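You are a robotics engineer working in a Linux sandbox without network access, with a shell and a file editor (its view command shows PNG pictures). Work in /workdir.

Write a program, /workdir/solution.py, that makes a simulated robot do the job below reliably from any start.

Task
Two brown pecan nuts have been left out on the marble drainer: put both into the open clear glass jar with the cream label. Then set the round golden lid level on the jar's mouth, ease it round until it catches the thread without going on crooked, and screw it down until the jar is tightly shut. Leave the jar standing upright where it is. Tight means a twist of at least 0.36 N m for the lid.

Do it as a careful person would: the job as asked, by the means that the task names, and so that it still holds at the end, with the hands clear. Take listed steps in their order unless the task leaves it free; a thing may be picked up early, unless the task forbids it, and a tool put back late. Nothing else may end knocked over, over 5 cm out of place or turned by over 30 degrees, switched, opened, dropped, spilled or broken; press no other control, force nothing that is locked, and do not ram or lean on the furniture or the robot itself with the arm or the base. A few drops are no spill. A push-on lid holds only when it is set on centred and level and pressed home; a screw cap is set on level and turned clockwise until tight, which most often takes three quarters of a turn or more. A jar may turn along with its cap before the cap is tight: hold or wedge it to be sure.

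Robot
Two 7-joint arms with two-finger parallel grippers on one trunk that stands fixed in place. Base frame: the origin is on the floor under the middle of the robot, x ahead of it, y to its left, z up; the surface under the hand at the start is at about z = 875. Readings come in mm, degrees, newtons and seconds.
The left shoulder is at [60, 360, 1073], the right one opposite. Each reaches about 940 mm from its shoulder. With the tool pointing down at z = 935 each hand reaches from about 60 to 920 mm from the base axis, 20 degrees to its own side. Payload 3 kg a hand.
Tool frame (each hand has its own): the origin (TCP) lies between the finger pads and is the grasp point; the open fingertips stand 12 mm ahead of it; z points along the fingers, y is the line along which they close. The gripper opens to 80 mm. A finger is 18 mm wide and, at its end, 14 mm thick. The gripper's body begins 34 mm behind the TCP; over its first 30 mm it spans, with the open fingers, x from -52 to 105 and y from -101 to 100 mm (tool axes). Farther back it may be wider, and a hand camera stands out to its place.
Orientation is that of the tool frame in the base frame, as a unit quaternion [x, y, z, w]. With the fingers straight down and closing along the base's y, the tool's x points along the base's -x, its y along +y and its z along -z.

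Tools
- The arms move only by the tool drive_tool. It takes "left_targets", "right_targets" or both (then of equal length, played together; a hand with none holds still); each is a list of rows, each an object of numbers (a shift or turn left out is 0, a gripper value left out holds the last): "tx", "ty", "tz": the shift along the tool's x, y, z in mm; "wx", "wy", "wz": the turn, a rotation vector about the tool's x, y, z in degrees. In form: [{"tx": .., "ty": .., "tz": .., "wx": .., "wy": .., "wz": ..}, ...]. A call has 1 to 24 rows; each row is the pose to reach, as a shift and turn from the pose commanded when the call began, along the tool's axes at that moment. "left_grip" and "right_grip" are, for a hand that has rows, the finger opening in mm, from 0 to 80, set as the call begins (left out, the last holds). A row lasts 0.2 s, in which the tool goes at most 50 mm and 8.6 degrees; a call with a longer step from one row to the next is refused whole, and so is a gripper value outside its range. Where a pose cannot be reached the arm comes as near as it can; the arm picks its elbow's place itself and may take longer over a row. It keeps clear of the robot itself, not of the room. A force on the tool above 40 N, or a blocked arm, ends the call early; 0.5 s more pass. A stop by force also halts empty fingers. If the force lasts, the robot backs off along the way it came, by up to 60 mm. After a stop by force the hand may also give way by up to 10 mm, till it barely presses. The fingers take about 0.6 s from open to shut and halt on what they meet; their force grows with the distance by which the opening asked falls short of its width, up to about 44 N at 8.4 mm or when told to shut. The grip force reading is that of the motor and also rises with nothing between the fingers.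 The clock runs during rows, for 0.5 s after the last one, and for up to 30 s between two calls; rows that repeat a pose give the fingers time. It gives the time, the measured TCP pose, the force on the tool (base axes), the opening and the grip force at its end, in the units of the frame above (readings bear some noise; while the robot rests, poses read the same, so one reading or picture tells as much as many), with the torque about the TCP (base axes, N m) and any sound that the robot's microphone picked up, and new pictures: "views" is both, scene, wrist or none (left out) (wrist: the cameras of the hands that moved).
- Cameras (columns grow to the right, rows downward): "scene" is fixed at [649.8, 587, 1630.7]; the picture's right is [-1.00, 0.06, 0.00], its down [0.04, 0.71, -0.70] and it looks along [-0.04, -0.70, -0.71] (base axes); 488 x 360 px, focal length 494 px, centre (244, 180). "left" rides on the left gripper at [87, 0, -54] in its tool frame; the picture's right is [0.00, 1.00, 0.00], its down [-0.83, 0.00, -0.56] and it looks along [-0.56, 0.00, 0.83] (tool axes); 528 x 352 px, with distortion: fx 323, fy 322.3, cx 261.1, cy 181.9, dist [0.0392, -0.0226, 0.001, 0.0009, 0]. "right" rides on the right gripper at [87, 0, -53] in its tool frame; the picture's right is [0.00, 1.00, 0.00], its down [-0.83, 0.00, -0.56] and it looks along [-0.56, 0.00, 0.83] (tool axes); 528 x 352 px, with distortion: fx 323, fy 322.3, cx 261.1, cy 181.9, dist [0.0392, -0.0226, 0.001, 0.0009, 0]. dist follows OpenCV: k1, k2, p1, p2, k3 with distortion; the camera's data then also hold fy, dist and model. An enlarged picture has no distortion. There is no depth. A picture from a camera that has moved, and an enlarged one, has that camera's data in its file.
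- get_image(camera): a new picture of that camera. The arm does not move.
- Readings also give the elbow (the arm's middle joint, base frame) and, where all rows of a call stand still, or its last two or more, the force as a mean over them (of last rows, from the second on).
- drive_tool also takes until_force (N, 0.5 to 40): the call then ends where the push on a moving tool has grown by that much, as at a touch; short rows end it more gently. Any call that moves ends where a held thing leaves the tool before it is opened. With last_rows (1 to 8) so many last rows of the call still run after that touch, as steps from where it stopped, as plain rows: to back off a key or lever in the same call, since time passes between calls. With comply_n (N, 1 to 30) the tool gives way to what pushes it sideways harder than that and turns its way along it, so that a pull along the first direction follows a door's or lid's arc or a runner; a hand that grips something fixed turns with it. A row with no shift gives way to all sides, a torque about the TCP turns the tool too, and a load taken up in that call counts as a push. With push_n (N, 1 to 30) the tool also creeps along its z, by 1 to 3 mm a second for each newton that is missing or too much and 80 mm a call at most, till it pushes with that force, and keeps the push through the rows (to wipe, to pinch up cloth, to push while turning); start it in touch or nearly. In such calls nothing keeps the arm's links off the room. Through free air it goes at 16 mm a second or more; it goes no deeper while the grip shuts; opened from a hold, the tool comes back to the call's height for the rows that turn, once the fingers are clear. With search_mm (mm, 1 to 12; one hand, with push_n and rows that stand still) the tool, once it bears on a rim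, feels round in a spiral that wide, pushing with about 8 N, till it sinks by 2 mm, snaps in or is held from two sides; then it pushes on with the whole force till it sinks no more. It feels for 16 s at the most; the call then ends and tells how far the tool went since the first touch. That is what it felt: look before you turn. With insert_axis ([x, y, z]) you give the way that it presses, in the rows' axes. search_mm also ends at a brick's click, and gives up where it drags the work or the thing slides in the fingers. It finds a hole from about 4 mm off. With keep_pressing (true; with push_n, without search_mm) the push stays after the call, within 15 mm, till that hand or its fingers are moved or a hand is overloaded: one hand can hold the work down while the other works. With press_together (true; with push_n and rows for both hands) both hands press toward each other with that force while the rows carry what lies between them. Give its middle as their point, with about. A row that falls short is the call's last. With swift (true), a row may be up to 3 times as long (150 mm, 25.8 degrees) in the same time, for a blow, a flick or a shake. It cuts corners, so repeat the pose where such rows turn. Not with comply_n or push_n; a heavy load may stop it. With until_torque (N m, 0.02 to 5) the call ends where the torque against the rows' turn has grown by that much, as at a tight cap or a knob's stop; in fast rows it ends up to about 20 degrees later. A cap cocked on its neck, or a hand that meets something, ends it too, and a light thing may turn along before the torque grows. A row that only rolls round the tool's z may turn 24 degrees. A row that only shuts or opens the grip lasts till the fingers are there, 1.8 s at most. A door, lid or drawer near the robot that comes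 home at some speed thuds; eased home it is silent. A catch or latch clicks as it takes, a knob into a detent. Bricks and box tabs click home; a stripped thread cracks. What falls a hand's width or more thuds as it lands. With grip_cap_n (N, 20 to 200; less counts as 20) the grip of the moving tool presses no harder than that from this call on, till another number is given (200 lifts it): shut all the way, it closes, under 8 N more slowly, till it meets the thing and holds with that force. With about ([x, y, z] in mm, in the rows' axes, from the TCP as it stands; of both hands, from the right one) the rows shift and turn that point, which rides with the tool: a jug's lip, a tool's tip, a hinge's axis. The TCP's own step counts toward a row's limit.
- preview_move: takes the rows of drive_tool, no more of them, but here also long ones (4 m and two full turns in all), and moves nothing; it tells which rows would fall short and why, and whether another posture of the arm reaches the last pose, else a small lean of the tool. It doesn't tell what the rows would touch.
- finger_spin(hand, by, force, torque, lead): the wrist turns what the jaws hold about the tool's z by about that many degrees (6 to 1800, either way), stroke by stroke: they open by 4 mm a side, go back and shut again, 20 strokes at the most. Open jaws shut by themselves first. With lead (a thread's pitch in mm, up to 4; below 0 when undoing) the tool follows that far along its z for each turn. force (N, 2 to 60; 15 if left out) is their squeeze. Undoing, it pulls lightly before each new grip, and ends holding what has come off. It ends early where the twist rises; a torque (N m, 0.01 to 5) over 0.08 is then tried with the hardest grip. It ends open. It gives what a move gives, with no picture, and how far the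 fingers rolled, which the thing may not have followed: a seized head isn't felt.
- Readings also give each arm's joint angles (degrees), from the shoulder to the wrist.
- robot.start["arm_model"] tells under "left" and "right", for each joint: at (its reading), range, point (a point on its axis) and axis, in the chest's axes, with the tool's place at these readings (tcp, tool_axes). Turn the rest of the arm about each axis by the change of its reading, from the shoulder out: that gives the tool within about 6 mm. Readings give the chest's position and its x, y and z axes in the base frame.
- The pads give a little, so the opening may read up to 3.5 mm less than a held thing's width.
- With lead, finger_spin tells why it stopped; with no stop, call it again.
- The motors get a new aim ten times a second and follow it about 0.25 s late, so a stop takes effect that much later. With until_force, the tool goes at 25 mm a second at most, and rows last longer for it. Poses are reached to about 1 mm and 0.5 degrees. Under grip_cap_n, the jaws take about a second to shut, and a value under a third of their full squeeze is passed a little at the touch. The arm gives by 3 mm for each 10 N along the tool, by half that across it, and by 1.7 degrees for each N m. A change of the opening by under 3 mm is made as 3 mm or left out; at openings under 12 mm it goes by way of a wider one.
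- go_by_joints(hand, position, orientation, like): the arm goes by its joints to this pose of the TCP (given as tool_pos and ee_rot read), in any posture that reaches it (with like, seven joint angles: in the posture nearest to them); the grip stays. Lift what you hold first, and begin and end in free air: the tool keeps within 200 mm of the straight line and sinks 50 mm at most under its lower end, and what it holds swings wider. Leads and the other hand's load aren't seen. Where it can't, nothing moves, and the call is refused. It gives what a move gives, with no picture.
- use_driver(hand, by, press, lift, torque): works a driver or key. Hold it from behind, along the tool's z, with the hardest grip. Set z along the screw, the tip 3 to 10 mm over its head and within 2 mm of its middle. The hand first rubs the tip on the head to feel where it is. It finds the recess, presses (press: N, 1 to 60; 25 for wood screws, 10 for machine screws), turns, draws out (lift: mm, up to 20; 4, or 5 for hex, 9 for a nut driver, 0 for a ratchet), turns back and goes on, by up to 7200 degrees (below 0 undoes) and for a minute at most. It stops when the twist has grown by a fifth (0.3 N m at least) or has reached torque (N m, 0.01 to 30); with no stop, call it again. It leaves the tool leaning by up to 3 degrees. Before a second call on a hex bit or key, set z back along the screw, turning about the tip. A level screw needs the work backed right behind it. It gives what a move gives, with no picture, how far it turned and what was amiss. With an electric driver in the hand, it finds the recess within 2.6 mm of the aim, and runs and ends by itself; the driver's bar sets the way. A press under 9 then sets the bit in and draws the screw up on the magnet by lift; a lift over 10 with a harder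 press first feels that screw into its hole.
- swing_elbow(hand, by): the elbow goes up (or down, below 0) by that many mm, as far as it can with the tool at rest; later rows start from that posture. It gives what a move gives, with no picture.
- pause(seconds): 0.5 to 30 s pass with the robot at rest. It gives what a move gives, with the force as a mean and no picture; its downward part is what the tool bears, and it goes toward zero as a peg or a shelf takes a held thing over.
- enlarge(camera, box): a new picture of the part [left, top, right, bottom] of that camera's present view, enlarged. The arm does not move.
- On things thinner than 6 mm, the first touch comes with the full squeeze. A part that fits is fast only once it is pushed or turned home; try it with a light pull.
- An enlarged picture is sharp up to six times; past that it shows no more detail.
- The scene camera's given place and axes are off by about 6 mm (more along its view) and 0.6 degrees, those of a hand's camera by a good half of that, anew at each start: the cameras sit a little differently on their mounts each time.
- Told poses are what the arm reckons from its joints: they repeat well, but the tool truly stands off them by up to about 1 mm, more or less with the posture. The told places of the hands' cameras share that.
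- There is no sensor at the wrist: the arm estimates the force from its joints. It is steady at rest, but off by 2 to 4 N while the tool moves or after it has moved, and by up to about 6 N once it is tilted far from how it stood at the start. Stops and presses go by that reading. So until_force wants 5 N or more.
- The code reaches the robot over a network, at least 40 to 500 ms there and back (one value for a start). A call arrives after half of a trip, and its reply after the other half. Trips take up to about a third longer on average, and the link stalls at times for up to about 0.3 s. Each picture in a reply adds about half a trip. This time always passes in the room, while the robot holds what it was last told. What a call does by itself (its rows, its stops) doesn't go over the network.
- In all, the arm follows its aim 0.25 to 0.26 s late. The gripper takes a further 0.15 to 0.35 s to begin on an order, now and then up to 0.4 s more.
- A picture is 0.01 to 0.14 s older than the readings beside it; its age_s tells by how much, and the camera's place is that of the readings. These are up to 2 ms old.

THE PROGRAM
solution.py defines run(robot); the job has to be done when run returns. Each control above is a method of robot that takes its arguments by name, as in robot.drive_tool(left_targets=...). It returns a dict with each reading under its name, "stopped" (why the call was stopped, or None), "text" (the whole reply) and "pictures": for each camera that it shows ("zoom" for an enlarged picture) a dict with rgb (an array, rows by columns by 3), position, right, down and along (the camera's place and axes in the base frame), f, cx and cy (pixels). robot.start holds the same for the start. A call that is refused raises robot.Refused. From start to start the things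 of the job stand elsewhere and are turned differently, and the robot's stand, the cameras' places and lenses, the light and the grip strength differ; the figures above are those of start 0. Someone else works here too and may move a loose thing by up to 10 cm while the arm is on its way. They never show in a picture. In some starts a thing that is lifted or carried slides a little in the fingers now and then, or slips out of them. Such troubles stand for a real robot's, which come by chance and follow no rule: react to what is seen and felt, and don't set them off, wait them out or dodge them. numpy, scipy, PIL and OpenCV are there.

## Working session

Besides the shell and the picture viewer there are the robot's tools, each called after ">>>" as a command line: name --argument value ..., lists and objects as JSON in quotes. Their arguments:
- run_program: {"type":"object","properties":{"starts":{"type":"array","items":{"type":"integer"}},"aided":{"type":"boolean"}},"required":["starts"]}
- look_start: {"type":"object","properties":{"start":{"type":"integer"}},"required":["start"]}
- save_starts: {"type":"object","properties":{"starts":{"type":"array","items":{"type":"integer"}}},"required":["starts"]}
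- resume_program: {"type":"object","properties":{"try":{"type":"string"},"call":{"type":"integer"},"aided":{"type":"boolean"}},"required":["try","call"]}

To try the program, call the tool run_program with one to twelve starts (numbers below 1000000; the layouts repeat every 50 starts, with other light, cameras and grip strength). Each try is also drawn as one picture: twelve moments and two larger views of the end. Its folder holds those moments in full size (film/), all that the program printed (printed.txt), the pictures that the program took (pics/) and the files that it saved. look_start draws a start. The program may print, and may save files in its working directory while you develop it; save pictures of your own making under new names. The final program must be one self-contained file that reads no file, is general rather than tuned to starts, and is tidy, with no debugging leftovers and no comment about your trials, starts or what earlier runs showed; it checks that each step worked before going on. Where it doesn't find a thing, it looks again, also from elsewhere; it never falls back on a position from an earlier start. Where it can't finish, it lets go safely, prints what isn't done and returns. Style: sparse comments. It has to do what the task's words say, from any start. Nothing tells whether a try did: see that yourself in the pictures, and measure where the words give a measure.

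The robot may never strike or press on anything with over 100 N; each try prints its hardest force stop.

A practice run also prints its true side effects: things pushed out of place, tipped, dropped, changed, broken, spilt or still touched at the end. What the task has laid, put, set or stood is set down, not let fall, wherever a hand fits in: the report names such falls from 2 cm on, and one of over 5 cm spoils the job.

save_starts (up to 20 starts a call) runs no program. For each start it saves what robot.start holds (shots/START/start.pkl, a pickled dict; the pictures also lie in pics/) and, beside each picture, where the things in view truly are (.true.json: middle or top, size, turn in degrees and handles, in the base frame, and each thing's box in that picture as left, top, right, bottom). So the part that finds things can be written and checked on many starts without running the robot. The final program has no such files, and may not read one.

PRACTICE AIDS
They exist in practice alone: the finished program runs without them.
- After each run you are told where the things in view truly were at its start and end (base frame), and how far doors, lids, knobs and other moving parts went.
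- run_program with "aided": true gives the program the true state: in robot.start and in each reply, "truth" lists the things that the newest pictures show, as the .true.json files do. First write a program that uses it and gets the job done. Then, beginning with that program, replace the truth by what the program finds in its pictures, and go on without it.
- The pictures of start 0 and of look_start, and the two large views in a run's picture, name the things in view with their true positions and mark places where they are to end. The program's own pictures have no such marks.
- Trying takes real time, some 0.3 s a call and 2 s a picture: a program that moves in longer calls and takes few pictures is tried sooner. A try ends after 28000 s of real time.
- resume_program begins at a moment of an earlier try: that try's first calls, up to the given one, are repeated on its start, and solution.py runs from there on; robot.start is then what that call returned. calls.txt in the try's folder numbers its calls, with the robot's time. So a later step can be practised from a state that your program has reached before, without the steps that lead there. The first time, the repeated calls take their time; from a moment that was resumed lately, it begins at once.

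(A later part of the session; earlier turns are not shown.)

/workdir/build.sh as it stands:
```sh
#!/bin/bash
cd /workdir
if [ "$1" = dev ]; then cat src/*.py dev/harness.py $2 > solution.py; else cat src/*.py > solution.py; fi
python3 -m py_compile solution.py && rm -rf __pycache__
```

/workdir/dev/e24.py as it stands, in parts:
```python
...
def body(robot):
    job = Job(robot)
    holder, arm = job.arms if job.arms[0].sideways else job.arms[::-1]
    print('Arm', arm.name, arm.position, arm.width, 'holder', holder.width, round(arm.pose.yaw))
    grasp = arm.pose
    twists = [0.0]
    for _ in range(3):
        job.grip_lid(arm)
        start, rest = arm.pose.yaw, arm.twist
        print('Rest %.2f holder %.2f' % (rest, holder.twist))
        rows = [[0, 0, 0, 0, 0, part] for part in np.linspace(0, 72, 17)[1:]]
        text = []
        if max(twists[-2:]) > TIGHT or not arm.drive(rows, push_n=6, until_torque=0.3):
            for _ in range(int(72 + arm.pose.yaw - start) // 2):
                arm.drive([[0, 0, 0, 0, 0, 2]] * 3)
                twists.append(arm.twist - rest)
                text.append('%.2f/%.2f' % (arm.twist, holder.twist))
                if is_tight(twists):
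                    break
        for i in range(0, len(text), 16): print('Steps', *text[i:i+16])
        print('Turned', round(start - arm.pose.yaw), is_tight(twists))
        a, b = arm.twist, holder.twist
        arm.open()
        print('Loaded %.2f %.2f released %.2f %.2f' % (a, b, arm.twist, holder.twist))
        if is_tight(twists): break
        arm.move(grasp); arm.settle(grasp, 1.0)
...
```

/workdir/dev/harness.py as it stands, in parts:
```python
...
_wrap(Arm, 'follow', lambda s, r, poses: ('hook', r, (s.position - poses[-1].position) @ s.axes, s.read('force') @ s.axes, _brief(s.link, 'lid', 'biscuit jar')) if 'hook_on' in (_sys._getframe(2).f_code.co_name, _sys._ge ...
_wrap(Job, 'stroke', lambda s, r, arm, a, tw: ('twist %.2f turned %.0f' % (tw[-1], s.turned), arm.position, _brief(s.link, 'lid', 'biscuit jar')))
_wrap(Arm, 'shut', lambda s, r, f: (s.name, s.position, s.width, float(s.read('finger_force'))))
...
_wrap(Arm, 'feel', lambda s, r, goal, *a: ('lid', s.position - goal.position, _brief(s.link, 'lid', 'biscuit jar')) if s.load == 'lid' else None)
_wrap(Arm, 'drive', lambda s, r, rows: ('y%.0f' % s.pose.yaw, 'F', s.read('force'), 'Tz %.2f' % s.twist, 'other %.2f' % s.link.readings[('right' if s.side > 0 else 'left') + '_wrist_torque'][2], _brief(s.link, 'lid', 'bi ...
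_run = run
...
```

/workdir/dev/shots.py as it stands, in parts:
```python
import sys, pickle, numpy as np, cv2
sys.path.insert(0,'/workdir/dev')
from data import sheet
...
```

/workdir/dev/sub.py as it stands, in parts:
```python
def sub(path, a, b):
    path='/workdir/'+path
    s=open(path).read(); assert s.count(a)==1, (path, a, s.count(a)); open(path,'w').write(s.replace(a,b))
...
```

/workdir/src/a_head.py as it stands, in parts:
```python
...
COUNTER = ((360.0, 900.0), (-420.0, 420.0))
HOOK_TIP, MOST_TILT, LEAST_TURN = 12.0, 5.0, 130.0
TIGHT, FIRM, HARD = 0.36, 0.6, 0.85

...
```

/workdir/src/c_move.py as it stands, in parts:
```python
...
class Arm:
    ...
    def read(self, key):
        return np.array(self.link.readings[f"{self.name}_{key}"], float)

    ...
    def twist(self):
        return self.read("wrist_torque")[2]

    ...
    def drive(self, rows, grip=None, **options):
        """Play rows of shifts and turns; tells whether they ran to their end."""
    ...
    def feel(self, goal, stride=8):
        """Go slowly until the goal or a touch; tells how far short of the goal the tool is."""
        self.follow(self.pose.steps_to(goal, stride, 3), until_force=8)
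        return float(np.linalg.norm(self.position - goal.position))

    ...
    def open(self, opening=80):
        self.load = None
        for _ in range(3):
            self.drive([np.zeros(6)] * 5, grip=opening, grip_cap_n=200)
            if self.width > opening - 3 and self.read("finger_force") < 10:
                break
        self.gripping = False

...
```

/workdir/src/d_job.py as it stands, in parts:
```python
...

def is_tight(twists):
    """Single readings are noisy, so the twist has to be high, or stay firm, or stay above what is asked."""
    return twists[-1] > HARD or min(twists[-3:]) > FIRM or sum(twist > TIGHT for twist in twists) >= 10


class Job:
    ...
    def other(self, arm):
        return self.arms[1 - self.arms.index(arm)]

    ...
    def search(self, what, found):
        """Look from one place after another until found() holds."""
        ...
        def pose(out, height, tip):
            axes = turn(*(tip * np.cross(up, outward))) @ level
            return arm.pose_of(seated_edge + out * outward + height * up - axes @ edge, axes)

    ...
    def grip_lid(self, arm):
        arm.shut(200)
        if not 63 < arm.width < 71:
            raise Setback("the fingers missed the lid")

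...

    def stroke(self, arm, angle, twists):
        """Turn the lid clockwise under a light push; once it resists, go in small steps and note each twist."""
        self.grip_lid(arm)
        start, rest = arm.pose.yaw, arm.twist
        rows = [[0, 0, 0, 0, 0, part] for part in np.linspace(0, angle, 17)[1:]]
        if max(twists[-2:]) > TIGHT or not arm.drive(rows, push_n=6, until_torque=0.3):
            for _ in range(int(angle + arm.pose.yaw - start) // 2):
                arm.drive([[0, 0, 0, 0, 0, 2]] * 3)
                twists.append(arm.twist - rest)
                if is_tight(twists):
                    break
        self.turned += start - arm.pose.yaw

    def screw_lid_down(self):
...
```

```bash
cd /workdir; cat > dev/holder.py <<'EOF'
import re,glob,sys,numpy as np
bins={}
for path in sorted(glob.glob('/workdir/runs/0*/log.txt')):
    run=path.split('/')[-2]
    L=open(path).read().split('\n')
    hk=[l for l in L if 'hook_on True' in l]
    dr=[l for l in L if l.strip().startswith('drive y') and 'other' in l and 'bis(' in l and 'lid(' in l]
    if not dr or not hk: continue
    rel=lambda l:int(re.search(r'bis\(.*? y(-?\d+)',l).group(1))-int(re.search(r'lid\(.*? y(-?\d+)',l).group(1))
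    g=lambda k,l:float(re.search(k+r' (\S+)',l).group(1))
    r0=rel(hk[-1])
    D=np.array([[(rel(l)-r0)%360,g('Tz',l),g('other',l)] for l in dr])
    free=D[D[:,0]<235]
    if not len(free): continue
    b=free[-1,2]
    print(run.ljust(13),'free other %.2f..%.2f last %.2f |'%(free[:,2].min(),free[:,2].max(),b),' '.join('%d:%.2f'%(a,b-o) for a,t,o in D[D[:,0]>=235][-12:]))
    for a,t,o in D[D[:,0]>=235][1:]: bins.setdefault(int(a)//3*3,[]).append((b-o,t))
for k in sorted(bins):
    v=np.array(bins[k]); print(k,len(v),'holder %.2f sd %.2f min %.2f max %.2f | arm %.2f sd %.2f'%(v[:,0].mean(),v[:,0].std(),v[:,0].min(),v[:,0].max(),v[:,1].mean(),v[:,1].std()))
EOF
python3 dev/holder.py | tail -75
```

```text
031_start13   free other -0.06..0.24 last 0.15 | 253:-0.42 254:0.14 257:0.24 259:0.25 261:0.37 264:0.40 267:0.43
031_start16   free other -0.20..-0.09 last -0.20 | 254:-0.47 254:0.25 257:0.33 259:0.42 263:0.51 265:0.55 268:0.53
031_start17   free other -1.01..-0.70 last -1.01 | 249:-0.33 250:0.08 253:0.18 256:0.24 259:0.29 261:0.35 264:0.43
031_start18   free other -0.12..-0.06 last -0.08 | 248:-0.23 249:0.06 251:0.09 253:0.18 256:0.29 259:0.37 261:0.42 264:0.42 267:0.43
031_start19   free other -0.39..-0.16 last -0.39 | 248:-0.33 249:0.08 252:0.18 255:0.22 258:0.33 261:0.32 263:0.41 265:0.52 269:0.43 271:0.43
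031_start50   free other -0.31..-0.13 last -0.23 | 256:-0.32 256:0.53 259:0.56 260:0.55 262:0.69 266:0.73 268:0.73 271:0.88 271:1.43
031_start53   free other 0.11..0.16 last 0.16 | 251:-0.41 252:0.11 255:0.16 258:0.30 260:0.34 262:0.39 264:0.41 267:0.46
031_start56   free other -0.51..-0.27 last -0.39 | 250:-0.32 251:0.38 254:0.49 257:0.50 259:0.56 262:0.64 262:0.51 264:0.65 267:0.64
031_start59   free other -0.03..0.09 last -0.03 | 248:-0.23 250:0.15 253:0.19 256:0.31 257:0.31 260:0.43 262:0.41
032_start11   free other -0.27..-0.05 last -0.05 | 263:-0.38 264:0.27 265:0.63 268:0.60 271:0.71 271:1.28 271:1.59
032_start51   free other 0.33..0.68 last 0.68 | 252:-0.01 253:0.46 255:0.51 257:0.57 260:0.60 262:0.69 264:0.71
032_start52   free other 0.49..0.67 last 0.64 | 250:0.01 251:0.49 254:0.54 257:0.56 260:0.68 263:0.74 266:0.79 269:0.79 270:1.05 271:1.85
032_start54   free other -0.07..0.05 last -0.07 | 253:-0.19 254:0.24 257:0.27 259:0.39 262:0.42 262:0.41 264:0.52
032_start55   free other 0.27..0.41 last 0.41 | 250:-0.17 251:0.31 254:0.30 257:0.47 260:0.47 261:0.56 264:0.64 267:0.65 270:0.67
032_start57   free other 0.27..0.34 last 0.34 | 254:-0.13 254:0.43 258:0.41 259:0.56 262:0.47 262:0.42 262:0.68 265:0.70 268:0.65 270:1.01 270:1.55
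032_start58   free other -0.33..-0.15 last -0.18 | 253:-0.24 254:0.45 257:0.39 260:0.61 262:0.66
032_start60   free other -0.17..-0.01 last -0.09 | 247:-0.17 249:0.19 251:0.24 254:0.27 257:0.38 260:0.45 261:0.35 261:0.46 264:0.64
032_start62   free other -0.40..-0.17 last -0.28 | 253:-0.23 254:0.42 257:0.44 260:0.56 260:0.49 260:0.43 261:0.63 263:0.73 266:0.76
032_start63   free other 0.01..0.10 last 0.10 | 235:0.13 238:0.10 241:0.11 244:0.18 247:0.22 250:0.31 253:0.35 255:0.45 258:0.52 258:0.49 261:0.62 264:0.70
032_start64   free other 0.05..0.47 last 0.12 | 259:0.03 268:-0.49 268:0.23 271:0.26 274:0.34 276:0.42 279:0.47 282:0.47
032_start65   free other -0.35..-0.08 last -0.25 | 243:0.12 250:-0.31 252:0.18 254:0.22 257:0.30 260:0.34 262:0.44 265:0.54
034_start101  free other -0.83..-0.77 last -0.79 | 258:-0.39 259:0.49 262:0.58 264:0.57 267:0.60 270:0.55 270:0.98 270:1.27
034_start102  free other -0.15..0.22 last 0.04 | 261:0.61 264:0.67 267:0.76 270:0.77 270:0.77 270:0.66 269:0.54 270:-0.14 269:0.57 269:0.71 269:1.09 269:1.01
034_start103  free other -0.13..0.02 last -0.13 | 256:-0.37 256:0.15 259:0.33 262:0.38 264:0.42 267:0.51 269:0.75 269:0.75
034_start104  free other -0.45..-0.29 last -0.40 | 248:-0.17 249:0.09 252:0.18 255:0.15 258:0.24 260:0.30
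034_start105  free other -0.63..-0.35 last -0.52 | 255:-0.17 255:0.26 258:0.40 261:0.45 264:0.41 267:0.52 270:0.50 270:0.71 271:1.43
034_start106  free other 0.37..0.51 last 0.37 | 248:-0.10 249:0.26 252:0.30 254:0.45 256:0.50 258:0.44 261:0.52 262:0.55
034_start107  free other -0.29..-0.07 last -0.13 | 255:-0.50 254:0.38 257:0.44 260:0.42 260:0.30 260:0.66 263:0.67 266:0.77 269:0.72 270:0.88 271:1.21
036_start100  free other -0.20..-0.07 last -0.20 | 246:-0.26 247:-0.07 250:0.05 253:0.08 256:0.13 259:0.22 261:0.30 264:0.40 267:0.40
036_start108  free other -0.04..0.12 last 0.06 | 251:-0.15 252:0.33 255:0.27 258:0.44 261:0.45 263:0.53 266:0.62
036_start109  free other -0.35..-0.22 last -0.22 | 253:-0.26 254:0.26 257:0.31 259:0.39 261:0.44 264:0.48 267:0.56
036_start110  free other -0.61..-0.42 last -0.49 | 251:-0.24 252:0.20 254:0.27 256:0.29 260:0.48 263:0.54
036_start112  free other -0.58..-0.34 last -0.34 | 250:-0.38 250:0.32 254:0.18 257:0.31 259:0.50 262:0.59 265:0.67
036_start114  free other 0.03..0.10 last 0.10 | 252:-0.34 253:0.19 256:0.27 259:0.25 260:-0.48 260:0.15 263:0.33 266:0.37 269:0.42 270:0.69 271:1.30
037_start111  free other -0.28..-0.21 last -0.24 | 248:-0.19 249:0.07 252:0.09 254:0.18 256:0.26 259:0.35 261:0.41 264:0.50 267:0.47 270:0.50
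037_start113  free other 0.34..0.48 last 0.34 | 248:-0.29 249:0.18 252:0.13 255:0.32 258:0.39 260:0.45 261:0.47
037_start115  free other 0.16..0.34 last 0.26 | 244:-0.02 254:-0.42 255:0.14 258:0.22 260:0.29 262:0.26 265:0.38 268:0.42 271:0.62 271:0.63
037_start116  free other -0.15..-0.08 last -0.12 | 243:-0.21 246:0.01 249:0.06 251:0.19 254:0.26 256:0.34 259:0.38 262:0.44 265:0.49
037_start117  free other -0.04..0.08 last 0.07 | 249:-0.27 251:0.21 254:0.21 256:0.27 258:0.41 261:0.47 264:0.52
037_start118  free other -0.45..-0.41 last -0.41 | 261:0.59 262:0.60 266:0.65 268:0.68 270:0.76 270:0.71 269:0.67 270:0.58 269:-0.31 270:0.34 270:0.70 270:0.75
037_start119  free other -0.02..0.24 last 0.02 | 259:-0.20 260:0.39 260:0.31 261:0.43 263:0.47 265:0.58 268:0.56 271:0.84 270:0.82
037_start150  free other -0.29..0.11 last -0.29 | 247:-0.42 249:0.07 251:0.09 254:0.20 257:0.22 259:0.31 262:0.39 263:0.42 266:0.47 269:0.48
038_start151  free other -0.21..0.20 last 0.20 | 255:-0.20 255:0.38 257:0.46 259:0.53 261:0.55 263:0.51 264:0.65 266:0.66 268:0.82 270:0.82
038_start152  free other -0.15..-0.07 last -0.07 | 251:-0.21 251:0.23 253:0.22 255:0.35 257:0.27 258:0.37 259:0.41 261:0.47 263:0.48
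038_start153  free other -0.01..0.23 last -0.01 | 246:-0.11 247:0.09 248:0.14 250:0.20 252:0.25 254:0.30 256:0.34 258:0.32 260:0.39 261:0.43 263:0.47
038_start154  free other 0.48..0.69 last 0.60 | 251:-0.01 251:0.29 252:0.48 254:0.52 256:0.61 258:0.58 260:0.60 262:0.53 264:0.54 266:0.60 268:0.62
038_start155  free other -0.09..0.26 last 0.26 | 249:-0.20 250:0.23 252:0.28 254:0.34 255:0.40 257:0.46 259:0.58 261:0.57 263:0.64 265:0.69 267:0.72
038_start156  free other 0.08..0.21 last 0.21 | 257:0.34 258:0.57 259:0.70 261:0.66 263:0.75 265:0.77 267:0.80 269:0.76 270:0.99 270:0.92 270:0.85 270:0.87
038_start157  free other -0.55..-0.18 last -0.34 | 250:-0.42 251:-0.11 252:0.08 254:0.13 256:0.20 257:0.22 260:0.26 261:0.30 263:0.38 265:0.35 267:0.28 269:0.23
038_start158  free other -0.25..-0.13 last -0.25 | 249:-0.21 249:0.37 251:0.39 253:0.46 255:0.50 257:0.49 259:0.53 261:0.60 263:0.72 264:0.71 266:0.75
038_start163  free other -0.36..-0.27 last -0.27 | 246:-0.30 247:0.11 249:0.13 250:0.21 252:0.26 254:0.26 256:0.34 258:0.40 259:0.37 260:0.43 263:0.51 264:0.46
038_start165  free other 0.45..0.57 last 0.45 | 242:-0.10 253:-0.42 253:0.09 255:0.30 257:0.22 259:0.37 261:0.35 263:0.44 265:0.48 267:0.45 268:0.47
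038_start168  free other -0.51..-0.46 last -0.46 | 250:-0.34 250:0.24 252:0.24 254:0.25 256:0.40 257:0.38 259:0.45 261:0.48 262:0.54 264:0.56 266:0.56
038_start169  free other 0.21..0.48 last 0.43 | 252:0.24 254:0.30 256:0.38 257:0.39 259:0.46 260:0.45 262:0.49 263:0.52 263:0.40 264:0.42 264:0.52 265:0.56
040_start20   free other -0.17..-0.03 last -0.10 | 257:0.13 258:0.33 260:0.37 262:0.37 263:0.39 263:0.53 265:0.60 267:0.56 269:0.50 271:0.61 271:0.80 270:0.69
040_start25   free other -0.59..-0.45 last -0.59 | 257:-0.28 257:0.25 259:0.44 261:0.45 262:0.50 264:0.54 266:0.56 268:0.53 270:0.59 270:0.89
040_start26   free other -0.34..-0.15 last -0.34 | 251:-0.34 251:0.10 253:0.18 255:0.23 256:0.27 258:0.29 260:0.30 262:0.40 264:0.42 266:0.51
234 1 holder 0.07 sd 0.00 min 0.07 max 0.07 | arm 0.28 sd 0.00
237 3 holder 0.06 sd 0.04 min 0.00 max 0.10 | arm 0.06 sd 0.11
240 2 holder 0.10 sd 0.01 min 0.09 max 0.11 | arm 0.15 sd 0.15
243 4 holder 0.03 sd 0.15 min -0.21 max 0.18 | arm 0.21 sd 0.11
246 11 holder -0.02 sd 0.23 min -0.48 max 0.22 | arm 0.22 sd 0.22
249 43 holder 0.14 sd 0.17 min -0.31 max 0.49 | arm 0.28 sd 0.16
252 71 holder 0.23 sd 0.18 min -0.42 max 0.54 | arm 0.34 sd 0.18
255 78 holder 0.32 sd 0.14 min -0.37 max 0.61 | arm 0.40 sd 0.15
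258 94 holder 0.39 sd 0.20 min -0.79 max 0.70 | arm 0.48 sd 0.18
261 92 holder 0.48 sd 0.16 min -0.44 max 0.75 | arm 0.55 sd 0.15
264 65 holder 0.55 sd 0.13 min 0.18 max 0.79 | arm 0.61 sd 0.13
267 54 holder 0.54 sd 0.28 min -0.49 max 1.09 | arm 0.56 sd 0.25
270 58 holder 0.82 sd 0.35 min -0.14 max 1.85 | arm 0.83 sd 0.35
273 1 holder 0.34 sd 0.00 min 0.34 max 0.34 | arm 0.34 sd 0.00
276 1 holder 0.42 sd 0.00 min 0.42 max 0.42 | arm 0.39 sd 0.00
279 1 holder 0.47 sd 0.00 min 0.47 max 0.47 | arm 0.50 sd 0.00
282 1 holder 0.47 sd 0.00 min 0.47 max 0.47 | arm 0.51 sd 0.00
339 1 holder -0.32 sd 0.00 min -0.32 max -0.32 | arm -0.14 sd 0.00
```

```bash
cd /workdir; cat dev/sub.py; cat > /tmp/ed.py <<'EOF'
import sys
sys.path.insert(0,'/workdir/dev')
from sub import *
sub(A, '''HOOK_TIP, MOST_TILT, LEAST_TURN = 12.0, 5.0, 130.0
TIGHT, FIRM, HARD = 0.36, 0.6, 0.85''', '''HOOK_TIP, MOST_TILT = 12.0, 5.0
LEAST_TURN, USUAL_TURN = 180.0, 270.0
TIGHT, FIRM, HARD = 0.36, 0.55, 0.85''')
sub(J, '''def is_tight(twists):
    """Single readings are noisy, so the twist has to be high, or stay firm, or stay above what is asked."""
    return twists[-1] > HARD or min(twists[-3:]) > FIRM or sum(twist > TIGHT for twist in twists) >= 10
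''', '''def is_tight(twists, turned):
    """Readings are noisy: short of a hard stop, the twist has to last and the lid to have gone its usual way."""
    lasts = np.mean(twists[-3:]) > FIRM or sum(twist > TIGHT for twist in twists[-14:]) >= 8
    return twists[-1] > HARD or (lasts and turned >= USUAL_TURN)
''')
sub(J, '''    def stroke(self, arm, angle, twists):
        """Turn the lid clockwise under a light push; once it resists, go in small steps and note each twist."""
        self.grip_lid(arm)
        start, rest = arm.pose.yaw, arm.twist
        rows = [[0, 0, 0, 0, 0, part] for part in np.linspace(0, angle, 17)[1:]]
        if max(twists[-2:]) > TIGHT or not arm.drive(rows, push_n=6, until_torque=0.3):
            for _ in range(int(angle + arm.pose.yaw - start) // 2):
                arm.drive([[0, 0, 0, 0, 0, 2]] * 3)
                twists.append(arm.twist - rest)
                if is_tight(twists):
                    break
        self.turned += start - arm.pose.yaw
''', '''    def roll(self, arm, angles, **options):
        start = arm.pose.yaw
        ran = arm.drive([[0, 0, 0, 0, 0, angle] for angle in angles], **options)
        self.turned += start - arm.pose.yaw
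        return ran

    def stroke(self, arm, angle, twists):
        """Turn the lid clockwise under a light push; once it resists, go in small steps.

        The twist at each step is noted as the mean of what the two hands feel.
        """
        self.grip_lid(arm)
        holder = self.other(arm)
        end, rest = self.turned + angle, holder.twist
        if twists[-1] > TIGHT or not self.roll(arm, np.linspace(0, angle, 17)[1:], push_n=6, until_torque=0.3):
            for _ in range(int(end - self.turned) // 2):
                self.roll(arm, [2] * 3)
                twists.append((arm.twist + rest - holder.twist) / 2)
                if is_tight(twists, self.turned):
                    break
''')
sub(J, '''            if is_tight(twists):
                break
            grasp''', '''            if is_tight(twists, self.turned):
                break
            grasp''')
sub(H, '''if _sys._getframe(2).f_code.co_name in ('stroke', 'unscrew') else None)''', '''if _sys._getframe(2).f_code.co_name in ('roll', 'unscrew') else None)''')
sub(H, '''('twist %.2f turned %.0f' % (tw[-1], s.turned), arm.position,''', '''('twist %.2f turned %.0f' % (tw[-1], s.turned), ' '.join('%.2f' % t for t in tw[-8:]), '|', arm.position,''')
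EOF
python3 /tmp/ed.py; ./build.sh dev
python3 - <<'EOF'
import re,glob,numpy as np
d=[]
for path in sorted(glob.glob('/workdir/runs/0[34]*/log.txt')):
    L=open(path).read().split('\n')
    hk=[l for l in L if 'hook_on True' in l]; st=[l for l in L if ' stroke ' in l and 'bis(' in l and 'lid(' in l]
    if not hk or not st: continue
    rel=lambda l:int(re.search(r'bis\(.*? y(-?\d+)',l).group(1))-int(re.search(r'lid\(.*? y(-?\d+)',l).group(1))
    try: d.append((int(re.search(r'turned (\d+)',st[-1]).group(1))-(rel(st[-1])-rel(hk[-1]))%360,path.split('/')[-2]))
    except Exception as e: pass
d.sort(); print([x[0] for x in d]); print(d[:3], d[-6:])
EOF
```

```text
def sub(path, a, b):
    path='/workdir/'+path
    s=open(path).read(); assert s.count(a)==1, (path, a, s.count(a)); open(path,'w').write(s.replace(a,b))
A='src/a_head.py'; B='src/b_see.py'; C='src/c_move.py'; J='src/d_job.py'; H='dev/harness.py'
[1, 1, 1, 1, 1, 1, 1, 1, 1, 1, 1, 1, 2, 2, 2, 2, 2, 2, 2, 2, 2, 2, 2, 2, 3, 3, 3, 3, 3, 4, 4, 4, 4, 4, 5, 5, 5, 5, 5, 5, 5, 6, 6, 6, 6, 6, 7, 7, 8, 8, 8, 9, 10, 11, 11, 11, 12, 23, 24]
[(1, '031_start12'), (1, '031_start17'), (1, '036_start100')] [(11, '032_start57'), (11, '034_start101'), (11, '034_start107'), (12, '037_start119'), (23, '037_start118'), (24, '034_start102')]
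```

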